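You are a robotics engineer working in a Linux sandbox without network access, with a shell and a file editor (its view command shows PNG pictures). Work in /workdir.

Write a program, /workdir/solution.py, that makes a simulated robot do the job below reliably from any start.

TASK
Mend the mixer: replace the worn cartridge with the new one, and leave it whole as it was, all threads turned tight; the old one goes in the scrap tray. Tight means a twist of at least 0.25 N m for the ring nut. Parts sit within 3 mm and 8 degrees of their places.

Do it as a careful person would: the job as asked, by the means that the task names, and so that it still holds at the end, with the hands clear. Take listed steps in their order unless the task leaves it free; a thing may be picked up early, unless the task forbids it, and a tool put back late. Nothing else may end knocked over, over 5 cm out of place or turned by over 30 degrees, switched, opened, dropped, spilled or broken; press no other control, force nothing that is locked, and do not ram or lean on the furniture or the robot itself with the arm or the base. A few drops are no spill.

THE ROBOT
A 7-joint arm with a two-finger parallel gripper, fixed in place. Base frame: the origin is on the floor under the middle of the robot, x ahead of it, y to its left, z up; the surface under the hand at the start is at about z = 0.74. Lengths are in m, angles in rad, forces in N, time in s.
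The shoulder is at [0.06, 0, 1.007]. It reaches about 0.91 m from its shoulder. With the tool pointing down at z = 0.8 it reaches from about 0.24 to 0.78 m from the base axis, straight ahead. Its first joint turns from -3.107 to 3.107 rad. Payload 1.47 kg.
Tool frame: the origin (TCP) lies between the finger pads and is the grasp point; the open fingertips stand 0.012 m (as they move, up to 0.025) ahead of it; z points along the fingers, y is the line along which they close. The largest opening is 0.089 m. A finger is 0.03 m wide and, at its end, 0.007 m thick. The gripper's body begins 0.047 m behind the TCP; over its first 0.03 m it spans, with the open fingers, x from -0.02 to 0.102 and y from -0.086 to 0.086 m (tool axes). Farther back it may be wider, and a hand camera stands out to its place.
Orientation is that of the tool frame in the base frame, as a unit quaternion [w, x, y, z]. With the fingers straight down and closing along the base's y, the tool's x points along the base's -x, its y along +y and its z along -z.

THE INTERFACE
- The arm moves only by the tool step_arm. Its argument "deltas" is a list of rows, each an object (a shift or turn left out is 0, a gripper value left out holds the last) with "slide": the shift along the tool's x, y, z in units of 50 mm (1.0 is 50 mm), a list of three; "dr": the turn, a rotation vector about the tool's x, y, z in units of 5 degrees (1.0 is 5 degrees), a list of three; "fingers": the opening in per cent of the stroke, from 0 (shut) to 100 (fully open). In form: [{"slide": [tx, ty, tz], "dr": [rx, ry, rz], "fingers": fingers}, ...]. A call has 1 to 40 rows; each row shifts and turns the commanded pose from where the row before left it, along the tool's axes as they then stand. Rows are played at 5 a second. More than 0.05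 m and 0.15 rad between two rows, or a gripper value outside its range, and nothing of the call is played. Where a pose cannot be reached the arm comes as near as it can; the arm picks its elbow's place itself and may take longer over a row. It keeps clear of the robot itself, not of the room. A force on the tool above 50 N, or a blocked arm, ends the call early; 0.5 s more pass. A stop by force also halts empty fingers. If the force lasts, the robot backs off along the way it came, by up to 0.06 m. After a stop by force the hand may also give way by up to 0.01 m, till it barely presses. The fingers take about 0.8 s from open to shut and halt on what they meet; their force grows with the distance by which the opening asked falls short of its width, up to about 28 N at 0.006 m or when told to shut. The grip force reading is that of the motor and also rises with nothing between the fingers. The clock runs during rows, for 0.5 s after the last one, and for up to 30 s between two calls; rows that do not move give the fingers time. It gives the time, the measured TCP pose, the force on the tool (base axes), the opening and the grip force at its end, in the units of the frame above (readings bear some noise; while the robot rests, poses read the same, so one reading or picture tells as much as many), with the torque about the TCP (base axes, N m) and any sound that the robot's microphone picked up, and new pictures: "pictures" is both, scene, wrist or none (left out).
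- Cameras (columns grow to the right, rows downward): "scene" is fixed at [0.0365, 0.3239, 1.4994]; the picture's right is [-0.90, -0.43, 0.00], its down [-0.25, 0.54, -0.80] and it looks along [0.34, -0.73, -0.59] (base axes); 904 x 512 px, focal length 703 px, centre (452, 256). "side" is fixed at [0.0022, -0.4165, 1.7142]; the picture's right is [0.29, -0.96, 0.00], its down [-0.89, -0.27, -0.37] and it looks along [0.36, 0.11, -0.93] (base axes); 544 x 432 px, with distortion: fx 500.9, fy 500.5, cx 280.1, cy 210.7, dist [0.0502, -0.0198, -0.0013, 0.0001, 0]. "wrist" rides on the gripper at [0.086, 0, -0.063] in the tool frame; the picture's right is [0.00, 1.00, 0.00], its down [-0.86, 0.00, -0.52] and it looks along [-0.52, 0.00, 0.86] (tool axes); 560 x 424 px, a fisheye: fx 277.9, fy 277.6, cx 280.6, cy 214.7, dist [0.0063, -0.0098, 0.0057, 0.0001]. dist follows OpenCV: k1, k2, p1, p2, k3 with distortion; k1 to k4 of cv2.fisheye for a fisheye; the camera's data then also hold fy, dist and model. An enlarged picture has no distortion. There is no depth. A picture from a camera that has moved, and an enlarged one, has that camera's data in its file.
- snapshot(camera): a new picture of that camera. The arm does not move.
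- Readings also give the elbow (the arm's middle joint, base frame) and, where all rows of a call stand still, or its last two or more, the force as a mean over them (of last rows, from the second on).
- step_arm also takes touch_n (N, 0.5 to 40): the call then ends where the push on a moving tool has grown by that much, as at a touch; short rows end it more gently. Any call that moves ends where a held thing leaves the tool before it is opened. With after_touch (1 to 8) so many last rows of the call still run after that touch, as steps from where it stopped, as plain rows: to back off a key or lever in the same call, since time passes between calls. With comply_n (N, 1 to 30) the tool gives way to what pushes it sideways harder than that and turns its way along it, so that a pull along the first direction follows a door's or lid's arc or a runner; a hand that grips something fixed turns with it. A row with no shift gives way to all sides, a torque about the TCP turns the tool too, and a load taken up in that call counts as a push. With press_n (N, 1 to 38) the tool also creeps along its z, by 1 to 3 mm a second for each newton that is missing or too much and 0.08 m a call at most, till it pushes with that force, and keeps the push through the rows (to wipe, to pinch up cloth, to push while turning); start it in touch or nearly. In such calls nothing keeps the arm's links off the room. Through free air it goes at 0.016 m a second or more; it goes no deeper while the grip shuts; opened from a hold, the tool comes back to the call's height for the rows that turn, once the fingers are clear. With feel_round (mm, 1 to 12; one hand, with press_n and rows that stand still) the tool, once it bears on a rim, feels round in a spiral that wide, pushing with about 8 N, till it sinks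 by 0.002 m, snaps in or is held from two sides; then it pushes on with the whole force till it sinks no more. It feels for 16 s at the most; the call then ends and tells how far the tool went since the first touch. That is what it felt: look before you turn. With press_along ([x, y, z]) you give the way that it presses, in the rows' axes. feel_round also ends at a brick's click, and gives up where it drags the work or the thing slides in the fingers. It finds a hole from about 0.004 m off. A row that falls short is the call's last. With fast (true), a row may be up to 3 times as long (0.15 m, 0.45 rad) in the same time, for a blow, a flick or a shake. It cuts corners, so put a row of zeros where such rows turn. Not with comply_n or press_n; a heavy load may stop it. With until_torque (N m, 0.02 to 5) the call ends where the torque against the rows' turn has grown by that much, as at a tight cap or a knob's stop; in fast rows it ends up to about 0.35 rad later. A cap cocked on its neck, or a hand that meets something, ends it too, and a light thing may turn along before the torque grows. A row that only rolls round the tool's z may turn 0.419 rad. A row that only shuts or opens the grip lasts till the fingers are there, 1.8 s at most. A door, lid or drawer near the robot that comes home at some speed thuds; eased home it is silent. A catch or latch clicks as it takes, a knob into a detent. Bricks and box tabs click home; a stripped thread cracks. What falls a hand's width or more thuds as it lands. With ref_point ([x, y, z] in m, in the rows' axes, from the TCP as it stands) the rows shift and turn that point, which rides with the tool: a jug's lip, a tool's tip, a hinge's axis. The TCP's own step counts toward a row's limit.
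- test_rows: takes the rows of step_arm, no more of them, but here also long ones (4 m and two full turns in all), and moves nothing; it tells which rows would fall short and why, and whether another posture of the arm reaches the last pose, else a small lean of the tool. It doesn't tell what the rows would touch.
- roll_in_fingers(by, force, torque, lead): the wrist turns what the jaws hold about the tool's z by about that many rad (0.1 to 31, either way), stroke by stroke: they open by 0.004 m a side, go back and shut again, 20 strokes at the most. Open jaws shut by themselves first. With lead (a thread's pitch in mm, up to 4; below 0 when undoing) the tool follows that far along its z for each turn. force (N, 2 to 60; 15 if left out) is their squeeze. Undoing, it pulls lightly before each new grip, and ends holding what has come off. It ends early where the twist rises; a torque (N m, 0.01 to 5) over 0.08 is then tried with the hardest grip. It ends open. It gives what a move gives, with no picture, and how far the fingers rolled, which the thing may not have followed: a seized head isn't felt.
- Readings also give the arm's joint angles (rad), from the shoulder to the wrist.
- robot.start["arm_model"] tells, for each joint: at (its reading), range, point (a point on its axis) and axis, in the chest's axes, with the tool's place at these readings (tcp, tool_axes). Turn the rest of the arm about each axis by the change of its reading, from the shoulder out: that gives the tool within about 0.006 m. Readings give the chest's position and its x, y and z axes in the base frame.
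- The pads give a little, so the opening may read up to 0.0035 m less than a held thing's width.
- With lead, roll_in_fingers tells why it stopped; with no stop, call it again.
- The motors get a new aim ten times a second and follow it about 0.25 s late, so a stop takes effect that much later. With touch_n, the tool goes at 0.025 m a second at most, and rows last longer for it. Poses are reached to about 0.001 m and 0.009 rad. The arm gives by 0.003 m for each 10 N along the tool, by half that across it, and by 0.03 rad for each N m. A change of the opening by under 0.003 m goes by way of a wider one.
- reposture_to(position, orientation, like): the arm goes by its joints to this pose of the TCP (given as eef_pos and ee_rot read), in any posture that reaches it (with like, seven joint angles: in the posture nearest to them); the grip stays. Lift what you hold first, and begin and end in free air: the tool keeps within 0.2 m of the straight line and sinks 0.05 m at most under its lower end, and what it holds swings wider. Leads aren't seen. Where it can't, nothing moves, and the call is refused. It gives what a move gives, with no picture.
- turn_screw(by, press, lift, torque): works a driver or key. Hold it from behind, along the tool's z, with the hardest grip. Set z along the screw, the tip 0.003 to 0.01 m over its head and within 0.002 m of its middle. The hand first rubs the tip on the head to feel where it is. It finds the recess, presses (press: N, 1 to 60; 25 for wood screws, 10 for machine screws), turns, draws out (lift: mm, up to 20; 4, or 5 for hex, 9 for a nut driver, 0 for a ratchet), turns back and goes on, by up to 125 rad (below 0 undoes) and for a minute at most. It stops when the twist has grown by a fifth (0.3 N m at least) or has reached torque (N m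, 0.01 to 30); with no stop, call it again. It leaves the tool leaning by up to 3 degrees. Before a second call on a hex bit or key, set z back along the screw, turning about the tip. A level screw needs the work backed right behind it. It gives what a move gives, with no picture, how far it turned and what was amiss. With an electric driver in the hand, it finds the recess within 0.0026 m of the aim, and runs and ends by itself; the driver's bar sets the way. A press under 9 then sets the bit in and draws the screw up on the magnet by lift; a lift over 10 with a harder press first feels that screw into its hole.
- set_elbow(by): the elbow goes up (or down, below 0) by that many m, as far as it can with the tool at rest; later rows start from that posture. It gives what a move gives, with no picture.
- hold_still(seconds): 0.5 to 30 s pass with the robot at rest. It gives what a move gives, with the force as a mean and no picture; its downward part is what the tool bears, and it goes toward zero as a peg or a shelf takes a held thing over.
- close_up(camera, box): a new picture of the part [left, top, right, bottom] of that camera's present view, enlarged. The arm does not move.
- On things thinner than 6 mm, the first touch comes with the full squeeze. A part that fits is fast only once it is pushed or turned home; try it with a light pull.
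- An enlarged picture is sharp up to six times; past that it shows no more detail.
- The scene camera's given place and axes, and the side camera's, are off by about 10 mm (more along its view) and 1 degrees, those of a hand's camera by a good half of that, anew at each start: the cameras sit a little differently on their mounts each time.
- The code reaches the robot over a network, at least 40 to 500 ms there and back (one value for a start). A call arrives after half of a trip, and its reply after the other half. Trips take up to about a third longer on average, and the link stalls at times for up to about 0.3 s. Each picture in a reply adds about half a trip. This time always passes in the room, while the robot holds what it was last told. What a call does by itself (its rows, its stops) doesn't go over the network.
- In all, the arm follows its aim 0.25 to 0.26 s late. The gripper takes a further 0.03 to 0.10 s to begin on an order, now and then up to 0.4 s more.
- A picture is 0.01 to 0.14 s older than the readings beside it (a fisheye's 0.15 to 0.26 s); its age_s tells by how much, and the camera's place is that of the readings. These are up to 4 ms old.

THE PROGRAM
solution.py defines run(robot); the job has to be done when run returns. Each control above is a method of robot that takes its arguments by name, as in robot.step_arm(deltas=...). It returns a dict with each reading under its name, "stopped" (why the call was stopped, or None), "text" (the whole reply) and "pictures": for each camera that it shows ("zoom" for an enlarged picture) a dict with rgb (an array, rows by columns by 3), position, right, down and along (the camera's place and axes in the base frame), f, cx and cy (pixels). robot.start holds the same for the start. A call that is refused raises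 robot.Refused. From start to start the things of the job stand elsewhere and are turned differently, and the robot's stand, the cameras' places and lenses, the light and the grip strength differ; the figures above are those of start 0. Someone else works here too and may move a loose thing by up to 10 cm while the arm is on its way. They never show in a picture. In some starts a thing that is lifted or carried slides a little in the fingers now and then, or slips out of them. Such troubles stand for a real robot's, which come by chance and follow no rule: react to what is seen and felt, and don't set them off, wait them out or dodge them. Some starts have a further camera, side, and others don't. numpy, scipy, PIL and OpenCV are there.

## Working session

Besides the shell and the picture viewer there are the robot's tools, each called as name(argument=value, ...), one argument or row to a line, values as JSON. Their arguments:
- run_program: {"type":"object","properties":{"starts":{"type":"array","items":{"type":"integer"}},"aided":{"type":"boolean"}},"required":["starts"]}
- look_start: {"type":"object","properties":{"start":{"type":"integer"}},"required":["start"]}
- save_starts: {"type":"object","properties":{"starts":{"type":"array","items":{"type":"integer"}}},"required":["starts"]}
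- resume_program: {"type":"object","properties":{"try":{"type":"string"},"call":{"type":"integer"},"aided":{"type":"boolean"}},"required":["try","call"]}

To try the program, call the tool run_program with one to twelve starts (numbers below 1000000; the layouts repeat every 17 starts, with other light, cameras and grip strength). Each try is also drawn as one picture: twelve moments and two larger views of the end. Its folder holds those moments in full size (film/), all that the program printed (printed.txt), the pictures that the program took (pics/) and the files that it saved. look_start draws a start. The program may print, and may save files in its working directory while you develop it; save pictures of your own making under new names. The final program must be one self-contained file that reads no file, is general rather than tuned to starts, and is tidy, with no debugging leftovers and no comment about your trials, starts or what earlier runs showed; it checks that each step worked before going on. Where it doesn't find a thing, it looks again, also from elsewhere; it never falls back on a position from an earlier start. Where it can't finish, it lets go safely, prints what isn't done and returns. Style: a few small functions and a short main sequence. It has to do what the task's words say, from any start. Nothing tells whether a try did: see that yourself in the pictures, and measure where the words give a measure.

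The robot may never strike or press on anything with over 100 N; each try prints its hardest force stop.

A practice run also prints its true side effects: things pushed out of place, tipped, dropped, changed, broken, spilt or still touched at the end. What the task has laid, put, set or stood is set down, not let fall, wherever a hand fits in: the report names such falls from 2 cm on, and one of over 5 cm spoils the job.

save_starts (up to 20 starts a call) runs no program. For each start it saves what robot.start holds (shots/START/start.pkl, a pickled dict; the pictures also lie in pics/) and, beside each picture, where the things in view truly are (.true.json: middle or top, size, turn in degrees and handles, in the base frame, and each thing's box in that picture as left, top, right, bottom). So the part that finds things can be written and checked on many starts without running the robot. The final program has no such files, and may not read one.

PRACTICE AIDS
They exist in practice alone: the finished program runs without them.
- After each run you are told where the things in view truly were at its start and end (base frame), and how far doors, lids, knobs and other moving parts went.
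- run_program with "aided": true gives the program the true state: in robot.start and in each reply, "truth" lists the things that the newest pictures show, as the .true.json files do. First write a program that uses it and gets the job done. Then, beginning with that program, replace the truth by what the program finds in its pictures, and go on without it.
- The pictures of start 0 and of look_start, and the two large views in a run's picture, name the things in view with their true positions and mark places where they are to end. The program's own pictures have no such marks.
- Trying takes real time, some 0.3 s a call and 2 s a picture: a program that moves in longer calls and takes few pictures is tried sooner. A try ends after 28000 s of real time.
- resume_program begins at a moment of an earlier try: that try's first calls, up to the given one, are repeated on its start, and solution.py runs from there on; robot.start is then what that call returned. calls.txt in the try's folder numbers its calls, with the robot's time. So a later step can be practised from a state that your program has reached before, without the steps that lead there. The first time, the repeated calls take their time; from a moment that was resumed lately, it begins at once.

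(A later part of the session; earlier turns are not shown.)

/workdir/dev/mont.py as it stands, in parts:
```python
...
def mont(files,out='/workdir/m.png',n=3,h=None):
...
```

```bash
cd /workdir && ls dev runs | head -80 && cat dev/aided.py
```

```text
dev:
aided.py
base.py
geo.py
mont.py

runs:
002_start2
003_start2
004_start2
005_start2
006_start2
007_start2
008_start2
009_start2
010_start2
011_start2
012_start2
013_start2
014_start0
014_start3
import json
import numpy as np, cv2
from scipy.spatial.transform import Rotation as Rot
np.set_printoptions(precision=4,suppress=True,linewidth=200)
UP=np.array([0,0,1.])
def wrap(a): return (a+np.pi)%(2*np.pi)-np.pi
def Rz(a): return Rot.from_rotvec([0,0,a]).as_matrix()
def down(yaw): return Rz(yaw)@np.diag([1,-1,-1.])
def heading(a): return np.array([np.cos(a),np.sin(a),0])
def yaw_of(R): return np.arctan2(R[1,0]+R[0,1],R[0,0]-R[1,1])
def tip(o): return np.sqrt(0.055**2-(o/2-0.009)**2)-0.030
def az(p): return np.arctan2(p[1],p[0]-0.06)
def ceiling(p):
    r=np.hypot(p[0]-0.06,p[1])-0.076
    return 0.76+np.sqrt(max(0.644**2-r*r,0))
def project(pic,P):
    d=np.asarray(P,float)-pic['position']
    x,y,z=d@np.array(pic['right']),d@np.array(pic['down']),d@np.array(pic['along'])
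    k=pic['dist']
    r=np.hypot(x,y)+1e-12; th=np.arctan2(r,z)
    s=th*(1+k[0]*th**2+k[1]*th**4+k[2]*th**6+k[3]*th**8)/r
    return np.stack([pic['cx']+pic['f']*x*s,pic['cy']+pic['fy']*y*s],-1)
class Arm:
    def __init__(s,robot):
        s.robot=robot; s.r=robot.start; s.aim=(s.pos,s.rot); s.truth={}; s.note(s.r); s.n=0
        w=robot.start['pictures']['wrist']; s.lens=w
        s.mount=(s.rot.T@(w['position']-s.pos),s.rot.T@np.array([w['right'],w['down'],w['along']]).T)
    def note(s,r):
        for t in r.get('truth') or []: s.truth[t['name']]=t
    @property
    def pos(s): return np.array(s.r['eef_pos'])
    @property
    def rot(s): return Rot.from_quat(np.roll(s.r['ee_rot'],-1)).as_matrix()
    @property
    def roll(s): return s.r['joint angles'][6]
    def call(s,name,**k):
        s.r=r=getattr(s.robot,name)(**k); s.note(r); s.n+=1
        print('  #%d'%s.n,name[:4],[a for a in k if a not in('deltas',)] or '','t%.0f'%r['t'],r['eef_pos'],'y%.1f'%np.degrees(yaw_of(s.rot)),np.round(np.degrees(s.rot[:2,2]),1),'F',r.get('mean force',r['force']),'T',r['torque'][2],'o',r['opening'],r['finger_force'],'j',r['joint angles'][2],r['joint angles'][6],r.get('heard',''),(r['stopped'] or '')[:60])
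        return r
    def play(s,rows,**k):
        for i in range(0,len(rows),40):
            if s.call('step_arm',deltas=rows[i:i+40],**k)['stopped']: break
        g=1 if s.r['stopped'] or 'press_n' in k else 0.5
        p,R=s.aim
        s.aim=(p+g*(s.pos-p),R@Rot.from_rotvec(g*Rot.from_matrix(R.T@s.rot).as_rotvec()).as_matrix())
        return not s.r['stopped']
    def move(s,pos,rot=None,step=0.03,opening=None,rest=0,**k):
        p0,R0=s.aim; pos=np.array(pos,float); rot=down(yaw_of(R0)) if rot is None else rot
        y0,y1=yaw_of(R0),yaw_of(rot)
        end=s.roll+wrap(az(pos)-az(p0))
        turn=end-wrap(end-wrap(y1-y0))
        l0,l1=(Rot.from_matrix(R@down(y).T).as_rotvec() for R,y in((R0,y0),(rot,y1)))
        n=int(np.ceil(max(np.linalg.norm(pos-p0)/step,(abs(turn)+np.linalg.norm(l1-l0))/0.135,1)))
        rows=[];p,R=p0,R0
        for t in np.arange(1,n+1)/n:
            q=p0+t*(pos-p0); q[2]=min(q[2],max(ceiling(q),0.8))
            Q=Rot.from_rotvec(l0+t*(l1-l0)).as_matrix()@down(y0+t*turn)
            d=R.T@(q-p); m=int(np.ceil(np.linalg.norm(d)/0.049)) or 1
            for _ in range(m-1): rows.append({'slide':(d/m/0.05).tolist()})
            rows.append({'slide':(d/m/0.05).tolist(),'dr':(Rot.from_matrix(R.T@Q).as_rotvec(degrees=True)/5).tolist()})
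            p,R=q,Q
        if opening is not None: rows[0]['fingers']=min(100,opening/0.000889)
        s.aim=(p,R)
        return s.play(rows+[{}]*rest,**k)
    def settle(s,pos,rot,**k):
        s.move(pos,rot,**k)
        for _ in range(3):
            if np.linalg.norm((s.pos-pos)[:2])<0.0006: break
            s.move(pos,rot)
    def rise(s,z,**k): return s.move([*s.aim[0][:2],z],s.aim[1],**k)
    def fingers(s,o): s.play([{'fingers':min(100,o/0.000889)},{},{}]); return s.r['opening']
    def spin(s,ang,dz=0,rate=0.4,rest=0,**k):
        n=int(np.ceil(abs(ang)/rate))
        s.aim=(s.aim[0]+[0,0,dz],s.aim[1]@Rz(ang))
        return s.play([{'slide':[0,0,-dz/n/0.05],'dr':[0,0,np.degrees(ang/n)/5]}]*n+[{}]*rest,**k)
    def tell(s,tag,r):
        s.note(r); s.n+=1
        print('PIC',json.dumps({'tag':tag,'n':s.n,'pos':s.r['eef_pos'],'quat':s.r['ee_rot'],'open':s.r['opening'],'truth':{n:t for n,t in s.truth.items() if any(w in n for w in('cartridge','dome','mixer','nut','scrap','leaflet'))}}))
    def look(s,tag,cam='wrist'):
        s.tell(tag,s.robot.snapshot(camera=cam))
    def zoom(s,tag,P,radius):
        C=s.rot@s.mount[1]
        cam=dict(s.lens,position=s.pos+s.rot@s.mount[0],right=C[:,0],down=C[:,1],along=C[:,2])
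        u,v=project(cam,P); h=int(np.clip(cam['f']*radius/np.linalg.norm(P-cam['position']),45,160))
        u=int(np.clip(u,h,560-h)); v=int(np.clip(v,h,424-h))
        s.tell(tag,s.robot.close_up(camera='wrist',box=[u-h,v-h,u+h,v+h]))
PARTS={'mixer handle':(0.038,0.004,0.120,0.035),'dome cover':(0.0545,0.003,0.088,0.029),'ring nut':(0.048,0.003,0.089,0.017),'worn cartridge':(0.009,0.059,0.063,0.075),'new cartridge':(0.009,0.059,0.063,0.075)}
HI=0.95
def where(a,name):
    t=a.truth[name]; yaw=np.radians(t['yaw']); p=np.array([*t['centre'][:2],t['foot_top_z'][0]])
    if 'handle' in name: p-=0.036*heading(yaw)
    return p,yaw,t['tilt']
def inhand(a,name,tag):
    a.zoom(tag+' '+name,a.pos-UP*(0.045 if 'cart' in name else 0.01),0.05)
    p,yaw,tilt=where(a,name)
    print('HELD',tag,name,np.round(a.rot.T@(p-a.pos)*1000,1),'yaw %.0f'%np.degrees(wrap(yaw-yaw_of(a.rot))),'tilt',tilt,'open',a.r['opening'])
class Lost(Exception): pass
def fetch(a,name,M,Y):
    w,hold,seat,h=PARTS[name]
    for i in range(4):
        a.rise(HI)
        p,yaw,tilt=where(a,name)
        a.move([*(p-0.06*heading(Y))[:2],HI],down(Y),opening=w+0.024,rest=1); a.look('search '+name)
        p,yaw,tilt=where(a,name)
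        if tilt>10: print('FALLEN',name,a.truth[name]); raise Lost()
        n=4 if 'cart' in name else 1 if 'handle' in name else 12
        opts=[yaw+k*2*np.pi/n for k in range(n)] if n!=12 else [Y]
        on=np.linalg.norm((p-M)[:2])<0.01
        want=Y if on or n!=4 else np.arctan2(*(M-0.1*heading(Y+np.pi/2)-p)[1::-1])
        opts=[y for y in opts if abs(wrap(az(p)-y))<2.8]
        ty=min(opts,key=lambda y:abs(wrap(y-want)))
        z=p[2]+hold+tip(w)
        a.move([*p[:2],HI],down(ty))
        a.move([*p[:2],z+0.055],down(ty),rest=1); a.zoom('hover '+name,p+UP*h*0.7,0.06 if 'handle' in name else 0.04)
        if np.linalg.norm((where(a,name)[0]-p)[:2])>0.003: print('MOVED',name,p,where(a,name)); continue
        a.move([*p[:2],z+0.02],down(ty))
        a.move([*p[:2],z],down(ty),step=0.005,touch_n=8)
        a.fingers(0); off=a.pos[2]-p[2]; dy=wrap(ty-yaw)
        inhand(a,name,'gripped')
        ok=a.rise(z+0.012,step=0.003) and a.rise(z+0.05,step=0.01) and a.rise(HI,rest=1)
        if abs(a.r['opening']-w)<0.003:
            inhand(a,name,'lifted'); return off,dy
        a.fingers(w+0.024); a.rise(HI); a.look('lost '+name)
        print('LOST',name,'from',p,'now',a.truth[name])
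    raise Lost()
def put(a,name,p,yaw,off):
    w=PARTS[name][0]
    a.move([*p[:2],HI],down(yaw),rest=1); inhand(a,name,'carried')
    if abs(a.r['opening']-w)>0.003: a.look('lost '+name); print('LOSTCARRY',name,a.truth[name]); raise Lost()
    a.move(p+UP*(off+0.015),down(yaw))
    a.move(p+UP*(off-0.005),down(yaw),step=0.002,touch_n=5)
    inhand(a,name,'down')
    a.fingers(w+0.02); a.rise(a.pos[2]+0.055,step=0.02,rest=1); a.zoom('left '+name,p+UP*0.02,0.05)
def fit(a,name,M,yaw,off,rim,press):
    w,hold,seat,h=PARTS[name]
    a.move([*M[:2],HI],down(yaw),rest=1); inhand(a,name,'carried')
    if abs(a.r['opening']-w)>0.003: a.look('lost '+name); print('LOSTCARRY',name,a.truth[name]); raise Lost()
    a.settle(M+UP*(rim+off+0.006),down(yaw))
    a.move(M+UP*(seat+off-0.004),down(yaw),step=0.002,touch_n=6)
    print('FIT',name,'gap %.1f'%((a.pos[2]-M[2]-seat-off)*1000),a.r.get('heard'))
    a.play([{}]*6,press_n=press); inhand(a,name,'pressed')
    print('FIT',name,'gap %.1f'%((a.pos[2]-M[2]-seat-off)*1000),a.r.get('heard'),a.truth[name]['foot_top_z'])
def leave(a,name,M):
    w,hold,seat,h=PARTS[name]
    a.fingers(w+0.02); a.rise(a.pos[2]+0.055,step=0.02,rest=1); a.zoom('fitted '+name,M+UP*(seat+h),0.05)
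def run(robot):
    a=Arm(robot)
    try: job(a)
    except Lost: a.look('end','scene')
def job(a):
    M,Y,_=where(a,'dome cover'); M[2]=0.74
    U,V=heading(Y),heading(Y+np.pi/2)
    inward=-heading(az(M))
    a.move(M+0.09*inward+UP*0.31,down(Y),rest=1); a.look('first')
    print('JOINTS',a.r['joint angles'])
    for k,(j,lean,z) in enumerate(((2.4,0,0.23),(0.8,0,0.22),(0,0.35,0.22),(-0.8,0,0.25),(-1.6,0.35,0.22),(-2.4,0,0.22))):
        R=Rot.from_rotvec(lean*np.cross(UP,inward)).as_matrix()@down(az(M)-j)
        a.move(M+0.015*inward+UP*z,R,rest=2); a.zoom('calib',M+UP*0.10,0.075)
    for p in (M-0.14*V-0.10*U,M-0.14*V+0.03*U):
        a.move(p+UP*0.29,down(Y),rest=2); a.look('survey')
    obs=[where(a,'new cartridge')[0],np.array(a.truth['scrap']['top'])]
    spots=[M+u*U+v*V for u,v in((-0.145,0.045),(-0.13,-0.055),(-0.05,-0.13),(-0.12,-0.15),(0.03,-0.17),(0.12,-0.12),(0.05,-0.1),(0.13,-0.18))]
    spots=[p for p in spots if min(np.linalg.norm((p-o)[:2]) for o in obs)>0.095]
    def yaw_at(p):
        return Y-np.pi/2 if abs(wrap(az(p)-Y+np.pi/2))<2.8 else Y-np.pi/2+0.5
    off,dy=fetch(a,'mixer handle',M,Y); put(a,'mixer handle',spots[0],Y+0.3,off)
    off,dy=fetch(a,'dome cover',M,Y); put(a,'dome cover',spots[1],Y-0.6,off)
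    a.rise(HI); a.move([*M[:2],HI],down(az(M)-2.8),opening=0.068,rest=1); a.zoom('bare nut',M+UP*0.1,0.04)
    z=0.855
    for i in range(4):
        if i: a.fingers(0.068); a.spin(2.8-a.roll)
        a.settle([*M[:2],z],down(yaw_of(a.rot))); a.fingers(0)
        a.spin(-5.6,dz=0.0015*5.6/6.283,rate=0.3); z+=0.0015*5.6/6.283
    off=0.026; inhand(a,'ring nut','gripped')
    a.rise(z+0.012,step=0.003) and a.rise(z+0.05,step=0.01) and a.rise(HI,rest=1)
    if abs(a.r['opening']-0.048)>0.003:
        a.fingers(0.07); a.rise(HI); a.look('lost nut'); print('LOST nut',a.truth['ring nut']); off,dy=fetch(a,'ring nut',M,Y)
    else: inhand(a,'ring nut','lifted')
    put(a,'ring nut',spots[2],Y,off)
    off,dy=fetch(a,'worn cartridge',M,Y)
    T=np.array(a.truth['scrap']['top']); T+=0.015*(inward-V)/1.4
    put(a,'worn cartridge',T,Y+np.pi/2+0.3,off)
    off,dy=fetch(a,'new cartridge',M,Y)
    ty=min((Y+dy,Y+dy+np.pi),key=lambda y:abs(wrap(az(M)-y)))
    fit(a,'new cartridge',M,ty,off,0.101,8); leave(a,'new cartridge',M)
    off,dy=fetch(a,'ring nut',M,Y)
    fit(a,'ring nut',M,az(M)+2.8,off,0.138,4)
    for i in range(6):
        ok=a.spin(5.6,rate=0.2,press_n=4,until_torque=0.25)
        if not ok: break
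        z=a.pos[2]; a.fingers(0.068); a.spin(-2.8-a.roll); a.settle([*M[:2],z],down(yaw_of(a.rot))); a.fingers(0)
    a.look('seated'); print('NUT seated',i,a.truth['ring nut'])
    a.fingers(0.068); a.spin(-2.0-a.roll); a.settle([*M[:2],0.855],down(yaw_of(a.rot))); a.fingers(0)
    for rate in (0.035,0.15,0.035):
        T=[]
        for k in range(16 if rate<0.1 else 1):
            a.spin(0.05 if rate<0.1 else 1.5,rate=rate); T.append(a.r['torque'][2])
        a.look('tight'); print('NUT',rate,a.truth['ring nut']['yaw'],T,a.r['finger_force'])
    leave(a,'ring nut',M)
    off,dy=fetch(a,'dome cover',M,Y); fit(a,'dome cover',M,Y,off,0.138,10); leave(a,'dome cover',M)
    off,dy=fetch(a,'mixer handle',M,Y); fit(a,'mixer handle',M,Y+dy,off,0.138,12); leave(a,'mixer handle',M)
    a.rise(0.99); print('DONE')
```

```bash
cd /workdir && cat dev/geo.py dev/mont.py; for s in 0 3; do echo == $s; grep -E '^(HELD|FIT|NUT|LOST|MOVED|JOINTS|FALLEN)' runs/014_start$s/printed.txt | cut -c1-260; done
```

```text
import numpy as np, cv2, json, glob, pickle
def project(pic,P):
    d=np.asarray(P,float)-pic['position']
    x,y,z=d@np.array(pic['right']),d@np.array(pic['down']),d@np.array(pic['along'])
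    k=pic.get('dist')
    if pic.get('model')=='fisheye':
        r=np.hypot(x,y)+1e-12; th=np.arctan2(r,z)
        s=th*(1+k[0]*th**2+k[1]*th**4+k[2]*th**6+k[3]*th**8)/r
        x,y=x*s,y*s
    else:
        z=np.maximum(z,1e-6); x,y=x/z,y/z
        if k is not None:
            r2=x*x+y*y; s=1+k[0]*r2+k[1]*r2*r2+k[4]*r2**3
            x,y=x*s+2*k[2]*x*y+k[3]*(r2+2*x*x),y*s+k[2]*(r2+2*y*y)+2*k[3]*x*y
    return np.stack([pic['cx']+pic['f']*x,pic['cy']+pic.get('fy',pic['f'])*y],-1)
def ortho(pic,c,z,half,res,yaw=0):
    n=int(round(half/res)); g=np.arange(-n,n+1)*res
    U,V=np.meshgrid(g,-g); cs,sn=np.cos(yaw),np.sin(yaw)
    P=np.stack([c[0]+cs*U-sn*V,c[1]+sn*U+cs*V,np.full_like(U,z)],-1)
    uv=(project(pic,P)-0.5).astype(np.float32)
    return cv2.remap(pic['rgb'],uv[...,0],uv[...,1],cv2.INTER_LINEAR)
def load(path):
    path=path[:-4] if path.endswith('.png') else path
    p=json.load(open(path+'.json'))
    for k in ('position','right','down','along'): p[k]=np.array(p[k])
    p['rgb']=cv2.imread(path+'.png')[...,::-1].copy(); return p
def true(s):
    th={}
    for f in glob.glob(f'/workdir/shots/{s}/pics/*.true.json'):
        for t in json.load(open(f))['things']: th[t['name']]=t
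    return th
def start(s): return pickle.load(open(f'/workdir/shots/{s}/start.pkl','rb'))
import sys, cv2, numpy as np
def mont(files,out='/workdir/m.png',n=3,h=None):
    ims=[cv2.imread(f) if isinstance(f,str) else f for f in files]
    H=h or max(i.shape[0] for i in ims)
    ims=[cv2.resize(i,(int(i.shape[1]*H/i.shape[0]),H),interpolation=cv2.INTER_CUBIC if H>i.shape[0] else cv2.INTER_AREA) for i in ims]
    for f,i in zip(files,ims):
        if isinstance(f,str): cv2.putText(i,f.split('/')[-1][:-4],(5,18),0,0.6,(0,0,255),2)
    rows=[np.hstack(ims[i:i+n]) for i in range(0,len(ims),n)]
    W=max(r.shape[1] for r in rows)
    cv2.imwrite(out,np.vstack([np.pad(r,((0,0),(0,W-r.shape[1]),(0,0))) for r in rows]))
if __name__=='__main__':
    mont(sys.argv[3:],n=int(sys.argv[1]),h=int(sys.argv[2]))
== 0
JOINTS [0.316, -0.532, -0.728, 2.147, -0.346, 1.419, 1.288]
HELD gripped mixer handle [ 0.   0.1 27.4] yaw 0 tilt 0 open 0.0376
HELD lifted mixer handle [ 0.3  0.1 27.5] yaw 0 tilt 0 open 0.0376
HELD carried mixer handle [-0.4  0.6 27.3] yaw 1 tilt 0 open 0.0376
HELD down mixer handle [-0.2  0.8 27.6] yaw 1 tilt 0 open 0.0376
HELD gripped dome cover [ 0.8  0.1 24.4] yaw 0 tilt 0 open 0.0551
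HELD lifted dome cover [ 1.3 -0.3 25. ] yaw 0 tilt 0 open 0.0551
HELD carried dome cover [ 0.6 -0.1 24.6] yaw 0 tilt 0 open 0.0551
HELD down dome cover [ 1.2 -0.3 24.4] yaw 0 tilt 0 open 0.0551
HELD gripped ring nut [-0.2 -0.4 26.5] yaw -14 tilt 1 open 0.048
HELD lifted ring nut [-0.5 -0.4 26.4] yaw -15 tilt 0 open 0.048
HELD carried ring nut [-0.1 -0.5 26.5] yaw -14 tilt 0 open 0.048
HELD down ring nut [ 0.2  0.3 26.3] yaw -14 tilt 0 open 0.048
HELD gripped worn cartridge [ 0.3  0.1 84.9] yaw 0 tilt 0 open 0.0087
HELD lifted worn cartridge [ 0.4  0.  85.3] yaw 0 tilt 0 open 0.0087
HELD carried worn cartridge [ 0.8 -0.1 85. ] yaw -0 tilt 0 open 0.0087
HELD down worn cartridge [ 0.9 -0.4 85. ] yaw 1 tilt 0 open 0.0087
HELD gripped new cartridge [ 1.2  0.  83.5] yaw -0 tilt 0 open 0.0087
HELD lifted new cartridge [ 1.1  0.6 83.7] yaw -0 tilt 0 open 0.0087
HELD carried new cartridge [ 0.8  0.5 84.2] yaw 0 tilt 0 open 0.0087
FIT new cartridge gap 32.4 None
HELD pressed new cartridge [ 1.7  0.5 83.8] yaw 0 tilt 0 open 0.0087
FIT new cartridge gap 18.3 None [0.821, 0.896]
HELD gripped ring nut [ 0.5 -0.  26.7] yaw -14 tilt 0 open 0.0477
HELD lifted ring nut [ 0.9  0.1 26.7] yaw -14 tilt 0 open 0.0477
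HELD carried ring nut [ 0.3  0.1 27.3] yaw -14 tilt 0 open 0.0477
FIT ring nut gap 4.6 None
HELD pressed ring nut [ 0.4 -0.1 27.3] yaw -13 tilt 0 open 0.0477
FIT ring nut gap 4.6 None [0.833, 0.85]
NUT seated 3 {'name': 'ring nut', 'centre': [0.435, -0.265, 0.837], 'size': [0.048, 0.048, 0.017], 'yaw': 108.0, 'tilt': 0, 'foot_top_z': [0.829, 0.846]}
NUT 0.035 92.0 [0.13, 0.15, 0.26, 0.21, 0.31, 0.43, 0.59, 0.55, 0.38, 0.43, 0.28, 0.27, 0.17, 0.08, 0.66, 0.5] 27.7
NUT 0.15 91.0 [0.23] 27.4
NUT 0.035 90.0 [0.5, 0.48, 0.4, 0.4, 0.21, 0.26, 0.12, 0.17, 0.63, 0.44, 0.49, 0.39, 0.38, 0.23, 0.15, -0.03] 27.1
HELD gripped dome cover [-0.2  0.  25.1] yaw -34 tilt 0 open 0.0537
HELD lifted dome cover [-0.5  0.3 24.9] yaw -34 tilt 0 open 0.0537
HELD carried dome cover [-0.1 -0.4 25.4] yaw -34 tilt 0 open 0.0537
FIT dome cover gap -0.0 snap
HELD pressed dome cover [-0.4  0.1 25. ] yaw -34 tilt 0 open 0.0537
FIT dome cover gap -0.1 None [0.828, 0.857]
HELD gripped mixer handle [ 0.6  0.4 27.3] yaw 0 tilt 0 open 0.0377
HELD lifted mixer handle [ 0.5  0.2 27.8] yaw 0 tilt 0 open 0.0377
HELD carried mixer handle [ 0.1 -0.2 27.3] yaw -0 tilt 0 open 0.0377
FIT mixer handle gap 0.0 snap
HELD pressed mixer handle [ 0.4  0.1 27.3] yaw -0 tilt 0 open 0.0377
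FIT mixer handle gap 0.0 None [0.86, 0.895]
== 3
JOINTS [0.935, 0.335, 0.197, 1.382, -0.068, 1.433, 1.131]
HELD gripped mixer handle [-1.2 -0.3 28.8] yaw 0 tilt 0 open 0.0375
HELD lifted mixer handle [-0.2 -0.4 28.1] yaw 0 tilt 0 open 0.0375
HELD carried mixer handle [-0.8  0.2 28.6] yaw -0 tilt 0 open 0.0375
HELD down mixer handle [-1.1  0.3 28.7] yaw -0 tilt 0 open 0.0375
HELD gripped dome cover [ 1.1 -0.2 24.8] yaw 0 tilt 0 open 0.0548
HELD lifted dome cover [ 1.2 -0.1 24.5] yaw 0 tilt 0 open 0.0548
HELD carried dome cover [ 1.3  0.4 24.9] yaw -0 tilt 0 open 0.0548
HELD down dome cover [ 1.5 -0.3 24.8] yaw 1 tilt 0 open 0.0548
HELD gripped ring nut [ 0.3 -0.3 26.5] yaw -39 tilt 0 open 0.0481
HELD lifted ring nut [ 0.7  0.1 26.4] yaw -39 tilt 0 open 0.0481
HELD carried ring nut [ 0.2 -0.7 26.8] yaw -36 tilt 1 open 0.0476
HELD down ring nut [ 0.9  0.1 26.3] yaw -36 tilt 0 open 0.0476
HELD gripped worn cartridge [-0.4 -0.2 83.3] yaw 0 tilt 0 open 0.0093
HELD lifted worn cartridge [-0.6  0.6 83.6] yaw 0 tilt 0 open 0.0093
HELD carried worn cartridge [ 0.1  0.  83.8] yaw 0 tilt 0 open 0.0093
HELD down worn cartridge [-0.5  0.1 83.3] yaw 0 tilt 0 open 0.0093
HELD gripped new cartridge [ 0.3 -0.5 83.6] yaw -90 tilt 1 open 0.0088
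HELD lifted new cartridge [ 0.4 -0.5 84.1] yaw -90 tilt 0 open 0.0088
HELD carried new cartridge [ 0.4 -0.1 82.9] yaw -90 tilt 0 open 0.0088
FIT new cartridge gap -0.2 None
HELD pressed new cartridge [-0.2 -0.5 83.4] yaw -90 tilt 0 open 0.0088
FIT new cartridge gap -0.2 None [0.803, 0.878]
HELD gripped ring nut [ 0.8  0.3 27. ] yaw -36 tilt 0 open 0.0473
HELD lifted ring nut [ 0.5  0.5 27.4] yaw -36 tilt 0 open 0.0473
HELD carried ring nut [ 1.   0.1 27.1] yaw -35 tilt 0 open 0.0473
FIT ring nut gap 4.7 None
HELD pressed ring nut [ 0.2  0.3 27.7] yaw -35 tilt 0 open 0.0473
FIT ring nut gap 4.7 None [0.833, 0.85]
NUT seated 3 {'name': 'ring nut', 'centre': [0.365, 0.585, 0.837], 'size': [0.048, 0.048, 0.017], 'yaw': 173.0, 'tilt': 0, 'foot_top_z': [0.829, 0.846]}
NUT 0.035 167.0 [0.36, 0.57, 0.72, 0.57, 0.42, 0.4, 0.4, 0.32, 0.19, 0.12, 0.36, 0.6, 0.46, 0.42, 0.25, 0.33] 27.3
NUT 0.15 166.0 [0.32] 26.5
NUT 0.035 165.0 [0.3, 0.25, 0.18, 0.12, 0.53, 0.58, 0.4, 0.38, 0.35, 0.23, 0.16, 0.01, 0.42, 0.49, 0.35, 0.42] 27.1
HELD gripped dome cover [ 0.6  0.  25.8] yaw -34 tilt 0 open 0.0538
HELD lifted dome cover [ 0.3  0.6 25.2] yaw -34 tilt 0 open 0.0538
HELD carried dome cover [ 0.7 -0.3 26.6] yaw -34 tilt 0 open 0.0538
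FIT dome cover gap 17.8 None
HELD pressed dome cover [ 0.3 -0.4 25.5] yaw -34 tilt 0 open 0.0538
FIT dome cover gap 17.7 None [0.846, 0.875]
HELD gripped mixer handle [ 0.8  0.1 27.7] yaw 0 tilt 0 open 0.0375
HELD lifted mixer handle [ 0.8 -0.2 28.1] yaw -0 tilt 0 open 0.0375
HELD carried mixer handle [ 1.4  0.3 28.5] yaw 0 tilt 0 open 0.0375
FIT mixer handle gap 18.0 None
HELD pressed mixer handle [ 0.6 -0.3 27.6] yaw 0 tilt 0 open 0.0375
FIT mixer handle gap -0.1 snap [0.86, 0.895]
```

```bash
cd /workdir && grep -v '^PIC' runs/014_start3/printed.txt | tail -48 | cut -c1-200; echo; grep -v '^PIC' runs/014_start0/printed.txt | grep -B6 -A8 'FIT new cartridge gap 32' | cut -c1-200
```

```text
  #234 step  t351 [0.3652, 0.5858, 0.9103] y9.8 [-0.2  0.1] F [0.6, 0.7, -0.6] T 0.01 o 0.0674 0.1 j 0.148 0.969  
  #236 step  t353 [0.3641, 0.5842, 0.9495] y9.8 [-0.2  0.1] F [0.0, -0.5, -0.2] T 0.03 o 0.0674 0.1 j 0.152 0.965  
  #237 step  t355 [0.1775, 0.5298, 0.9491] y-0.2 [0.2 0.3] F [0.1, -0.4, -0.5] T 0.04 o 0.0787 0.1 j 0.22 1.401  
  #239 step  t356 [0.236, 0.5293, 0.9494] y0.0 [-0.2 -0. ] F [-0.3, 0.0, -0.8] T 0.04 o 0.0787 0.0 j 0.188 1.288  
  #240 step  t358 [0.237, 0.5294, 0.8205] y-0.1 [ 0.1 -0.3] F [0.3, 0.3, 0.4] T 0.01 o 0.0787 0.1 j 0.173 1.326  
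  #242 step  t359 [0.2352, 0.5299, 0.7844] y-0.1 [ 0.2 -0.3] F [0.1, -0.6, -0.3] T 0.04 o 0.0787 0.1 j 0.164 1.34  
  #243 step ['touch_n'] t361 [0.2354, 0.5288, 0.7654] y-0.1 [-0.2  0.1] F [-0.5, -0.4, -0.2] T -0.02 o 0.0787 0.1 j 0.162 1.339  
  #244 step  t362 [0.2355, 0.5289, 0.7658] y-0.1 [-0.1  0.2] F [-0.22, -0.07, 0.14] T -0.01 o 0.0538 26.8 j 0.162 1.339  
HELD gripped dome cover [ 0.6  0.  25.8] yaw -34 tilt 0 open 0.0538
  #246 step  t364 [0.2362, 0.5282, 0.7766] y-0.1 [-0.1  0.2] F [0.1, -0.9, -0.7] T 0.04 o 0.0538 26.9 j 0.166 1.333  
  #247 step  t366 [0.2354, 0.5274, 0.8142] y-0.1 [-0.2  0.1] F [-0.4, -0.3, -0.4] T -0.02 o 0.0538 26.6 j 0.178 1.323  
  #248 step  t367 [0.2348, 0.5275, 0.9492] y-0.1 [-0.2  0.2] F [-0.5, -0.3, -0.9] T 0.0 o 0.0538 26.4 j 0.208 1.295  
HELD lifted dome cover [ 0.3  0.6 25.2] yaw -34 tilt 0 open 0.0538
  #250 step  t369 [0.3623, 0.5847, 0.9496] y-0.1 [ 0. -0.] F [0.7, -0.2, -1.0] T 0.02 o 0.0538 26.4 j 0.152 1.143  
HELD carried dome cover [ 0.7 -0.3 26.6] yaw -34 tilt 0 open 0.0538
  #252 step  t371 [0.3656, 0.584, 0.912] y-0.1 [ 0.2 -0.1] F [-0.3, 0.1, 0.3] T -0.01 o 0.0538 27.1 j 0.148 1.143  
  #253 step  t371 [0.3653, 0.585, 0.9096] y-0.1 [ 0.1 -0.2] F [0.3, 0.7, -0.3] T -0.01 o 0.0538 26.8 j 0.148 1.145  
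  #254 step ['touch_n'] t376 [0.3667, 0.5864, 0.8716] y-0.1 [ 0.1 -0.2] F [-0.5, -0.5, 1.4] T 0.02 o 0.0538 26.7 j 0.143 1.147  stopped in row 22: the force on the tool changed by as much 
FIT dome cover gap 17.8 None
  #255 step ['press_n'] t378 [0.3666, 0.5866, 0.8715] y0.3 [0.2 0. ] F [-0.47, -1.54, 8.49] T 0.02 o 0.0538 27.2 j 0.147 1.14  
HELD pressed dome cover [ 0.3 -0.4 25.5] yaw -34 tilt 0 open 0.0538
FIT dome cover gap 17.7 None [0.846, 0.875]
  #257 step  t381 [0.3666, 0.5866, 0.8715] y0.5 [ 0.  -0.1] F [-0.1, 0.16, 0.07] T 0.01 o 0.0744 0.1 j 0.147 1.138  
  #258 step  t382 [0.367, 0.5865, 0.918] y0.5 [0. 0.] F [0.0, -0.6, -0.4] T 0.0 o 0.0744 0.0 j 0.148 1.133  
  #260 step  t383 [0.3666, 0.587, 0.9459] y0.5 [0.1 0. ] F [0.4, -0.3, 0.1] T 0.01 o 0.0744 0.0 j 0.15 1.131  
  #261 step  t386 [0.1594, 0.6289, 0.9488] y-0.2 [ 0.1 -0. ] F [0.5, 0.5, 0.5] T -0.02 o 0.0625 0.0 j 0.209 1.485  
  #263 step  t387 [0.2171, 0.6286, 0.9493] y16.9 [-0.2 -0.1] F [-0.5, -0.1, -0.3] T 0.0 o 0.0625 0.1 j 0.243 1.107  
  #264 step  t389 [0.218, 0.6298, 0.8221] y17.0 [-0.1 -0.1] F [-0.1, -0.6, 0.3] T 0.0 o 0.0625 0.1 j 0.222 1.126  
  #266 step  t390 [0.219, 0.6304, 0.7886] y17.0 [-0.   0.1] F [0.0, 0.5, 0.8] T 0.02 o 0.0625 0.1 j 0.213 1.129  
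  #267 step ['touch_n'] t392 [0.2177, 0.6294, 0.7678] y17.0 [-0.1  0.1] F [0.1, -0.4, 0.4] T 0.01 o 0.0625 0.0 j 0.208 1.134  
  #268 step  t393 [0.2178, 0.6293, 0.7677] y16.9 [-0.1 -0. ] F [-0.06, -0.27, 0.11] T 0.0 o 0.0375 27.2 j 0.208 1.134  
HELD gripped mixer handle [ 0.8  0.1 27.7] yaw 0 tilt 0 open 0.0375
  #270 step  t395 [0.2182, 0.6296, 0.7805] y17.0 [-0.1  0.1] F [-0.1, -1.4, -0.9] T -0.03 o 0.0375 26.0 j 0.211 1.131  
  #271 step  t396 [0.2175, 0.6299, 0.8193] y17.0 [-0.1  0.1] F [-0.2, 0.1, -0.3] T -0.01 o 0.0375 26.8 j 0.22 1.126  
  #272 step  t398 [0.2189, 0.629, 0.9491] y17.0 [-0.1 -0. ] F [0.2, 0.6, -0.9] T -0.01 o 0.0375 26.6 j 0.237 1.101  
HELD lifted mixer handle [ 0.8 -0.2 28.1] yaw -0 tilt 0 open 0.0375
  #274 step  t400 [0.3647, 0.5852, 0.9515] y0.0 [-0.1  0.1] F [-0.4, -0.3, -0.7] T -0.03 o 0.0375 27.2 j 0.148 1.136  
HELD carried mixer handle [ 1.4  0.3 28.5] yaw 0 tilt 0 open 0.0375
  #276 step  t402 [0.3651, 0.5853, 0.9123] y0.0 [-0.1  0.2] F [-0.5, -0.4, -1.3] T 0.03 o 0.0375 26.6 j 0.147 1.14  
  #277 step ['touch_n'] t404 [0.3658, 0.584, 0.9057] y0.0 [0.2 0. ] F [0.0, 0.3, -0.1] T -0.01 o 0.0375 26.7 j 0.143 1.141  stopped in row 7: the force on the tool changed by as much a
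FIT mixer handle gap 18.0 None
  #278 step ['press_n'] t406 [0.3642, 0.5847, 0.8876] y0.0 [0.3 0. ] F [-0.89, 1.7, 1.36] T 0.01 o 0.0375 26.7 j 0.143 1.147 snap 
HELD pressed mixer handle [ 0.6 -0.3 27.6] yaw 0 tilt 0 open 0.0375
FIT mixer handle gap -0.1 snap [0.86, 0.895]
  #280 step  t408 [0.3642, 0.5848, 0.8877] y0.0 [0.3 0. ] F [-0.21, -0.11, 0.14] T 0.03 o 0.0582 0.2 j 0.143 1.147 pop 
  #281 step  t409 [0.3637, 0.584, 0.9412] y0.0 [0.3 0. ] F [-0.2, -0.6, -0.1] T 0.03 o 0.0582 0.1 j 0.147 1.14  
  #283 step  t410 [0.3649, 0.5841, 0.9884] y0.0 [0.3 0.1] F [0.0, -0.4, 0.6] T 0.0 o 0.0582 0.0 j 0.145 1.134  
DONE

HELD carried new cartridge [ 0.8  0.5 84.2] yaw 0 tilt 0 open 0.0087
  #141 step  t217 [0.4362, -0.2653, 0.9314] y-90.0 [-0.1  0.2] F [0.3, -0.2, -0.8] T -0.02 o 0.0087 27.4 j 0.55 0.962  
  #142 step  t218 [0.4349, -0.2658, 0.931] y-90.1 [-0.1  0.2] F [-0.1, 0.4, -0.8] T 0.02 o 0.0087 28.1 j 0.548 0.958  
  #143 step  t218 [0.4344, -0.2643, 0.9297] y-90.2 [ 0.1 -0.2] F [-0.5, 0.8, -0.4] T 0.0 o 0.0087 28.0 j 0.55 0.96  
  #144 step  t219 [0.4345, -0.2646, 0.9299] y-90.2 [ 0.1 -0.2] F [-0.2, -0.3, -0.4] T 0.02 o 0.0087 28.0 j 0.55 0.96  
  #145 step ['touch_n'] t222 [0.4346, -0.2648, 0.9189] y-90.0 [0.2 0. ] F [1.0, 0.1, 0.2] T 0.02 o 0.0087 27.5 j 0.545 0.965  stopped in row 9: the force on the tool changed by as much a
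FIT new cartridge gap 32.4 None
  #146 step ['press_n'] t224 [0.434, -0.2648, 0.9048] y-90.0 [0.3 0.3] F [1.28, 2.48, 0.88] T 0.0 o 0.0087 28.2 j 0.539 0.967  
HELD pressed new cartridge [ 1.7  0.5 83.8] yaw 0 tilt 0 open 0.0087
FIT new cartridge gap 18.3 None [0.821, 0.896]
  #148 step  t226 [0.4339, -0.2664, 0.9057] y-90.0 [-0.2  0. ] F [0.35, 0.21, -0.24] T 0.02 o 0.0291 0.0 j 0.539 0.976  
  #149 step  t227 [0.4334, -0.2647, 0.9585] y-90.0 [-0.1  0.1] F [-0.7, -0.1, -0.1] T -0.01 o 0.0291 0.0 j 0.522 0.941  
  #151 step  t228 [0.4341, -0.2656, 0.9484] y-90.0 [-0.2  0.1] F [-0.1, -0.2, -0.5] T 0.01 o 0.0291 0.0 j 0.522 0.948  
  #152 step  t231 [0.2827, -0.0888, 0.9535] y-89.8 [0.2 0.1] F [-0.7, -0.1, -0.1] T 0.0 o 0.0718 0.0 j 0.356 0.895  
  #154 step  t232 [0.2849, -0.1465, 0.9503] y-89.8 [0.2 0.2] F [-0.4, -0.3, 0.6] T -0.01 o 0.0718 0.0 j 0.279 0.794  
```

```bash
cd /workdir && cat > dev/pics.py <<'EOF'
import json,glob,numpy as np,sys
sys.path.insert(0,'/workdir/dev')
from geo import load
def pics(run):
    L=[json.loads(l[4:]) for l in open(f'{run}/printed.txt') if l.startswith('PIC ')]
    F=sorted(f for f in glob.glob(f'{run}/pics/*.png') if not f.split('/')[-1].startswith('000_'))
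    assert len(F)==len(L),(len(F),len(L))
    for l,f in zip(L,F): l['file']=f
    return L
EOF
ls runs/014_start3/pics | head -8; ls runs/014_start3/pics/*.png | wc -l; grep -c '^PIC' runs/014_start3/printed.txt
python3 - <<'EOF'
import sys; sys.path.insert(0,'/workdir/dev')
from pics import *; from mont import mont
L=pics('/workdir/runs/014_start3')
for i,l in enumerate(L): print(i,l['tag'],end=' | ')
mont([l['file'] for l in L[:9]],n=3,h=480)
EOF
```

```text
000_scene.json
000_scene.png
000_side.json
000_side.png
000_wrist.json
000_wrist.png
003_wrist.json
003_wrist.png
71
68
0 first | 1 calib | 2 calib | 3 calib | 4 calib | 5 calib | 6 calib | 7 survey | 8 survey | 9 search mixer handle | 10 hover mixer handle | 11 gripped mixer handle | 12 lifted mixer handle | 13 carried mixer handle | 14 down mixer handle | 15 left mixer handle | 16 search dome cover | 17 hover dome cover | 18 gripped dome cover | 19 lifted dome cover | 20 carried dome cover | 21 down dome cover | 22 left dome cover | 23 bare nut | 24 gripped ring nut | 25 lifted ring nut | 26 carried ring nut | 27 down ring nut | 28 left ring nut | 29 search worn cartridge | 30 hover worn cartridge | 31 gripped worn cartridge | 32 lifted worn cartridge | 33 carried worn cartridge | 34 down worn cartridge | 35 left worn cartridge | 36 search new cartridge | 37 hover new cartridge | 38 gripped new cartridge | 39 lifted new cartridge | 40 carried new cartridge | 41 pressed new cartridge | 42 fitted new cartridge | 43 search ring nut | 44 hover ring nut | 45 gripped ring nut | 46 lifted ring nut | 47 carried ring nut | 48 pressed ring nut | 49 seated | 50 tight | 51 tight | 52 tight | 53 fitted ring nut | 54 search dome cover | 55 hover dome cover | 56 gripped dome cover | 57 lifted dome cover | 58 carried dome cover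 | 59 pressed dome cover | 60 fitted dome cover | 61 search mixer handle | 62 hover mixer handle | 63 gripped mixer handle | 64 lifted mixer handle | 65 carried mixer handle | 66 pressed mixer handle | 67 fitted mixer handle | 
```

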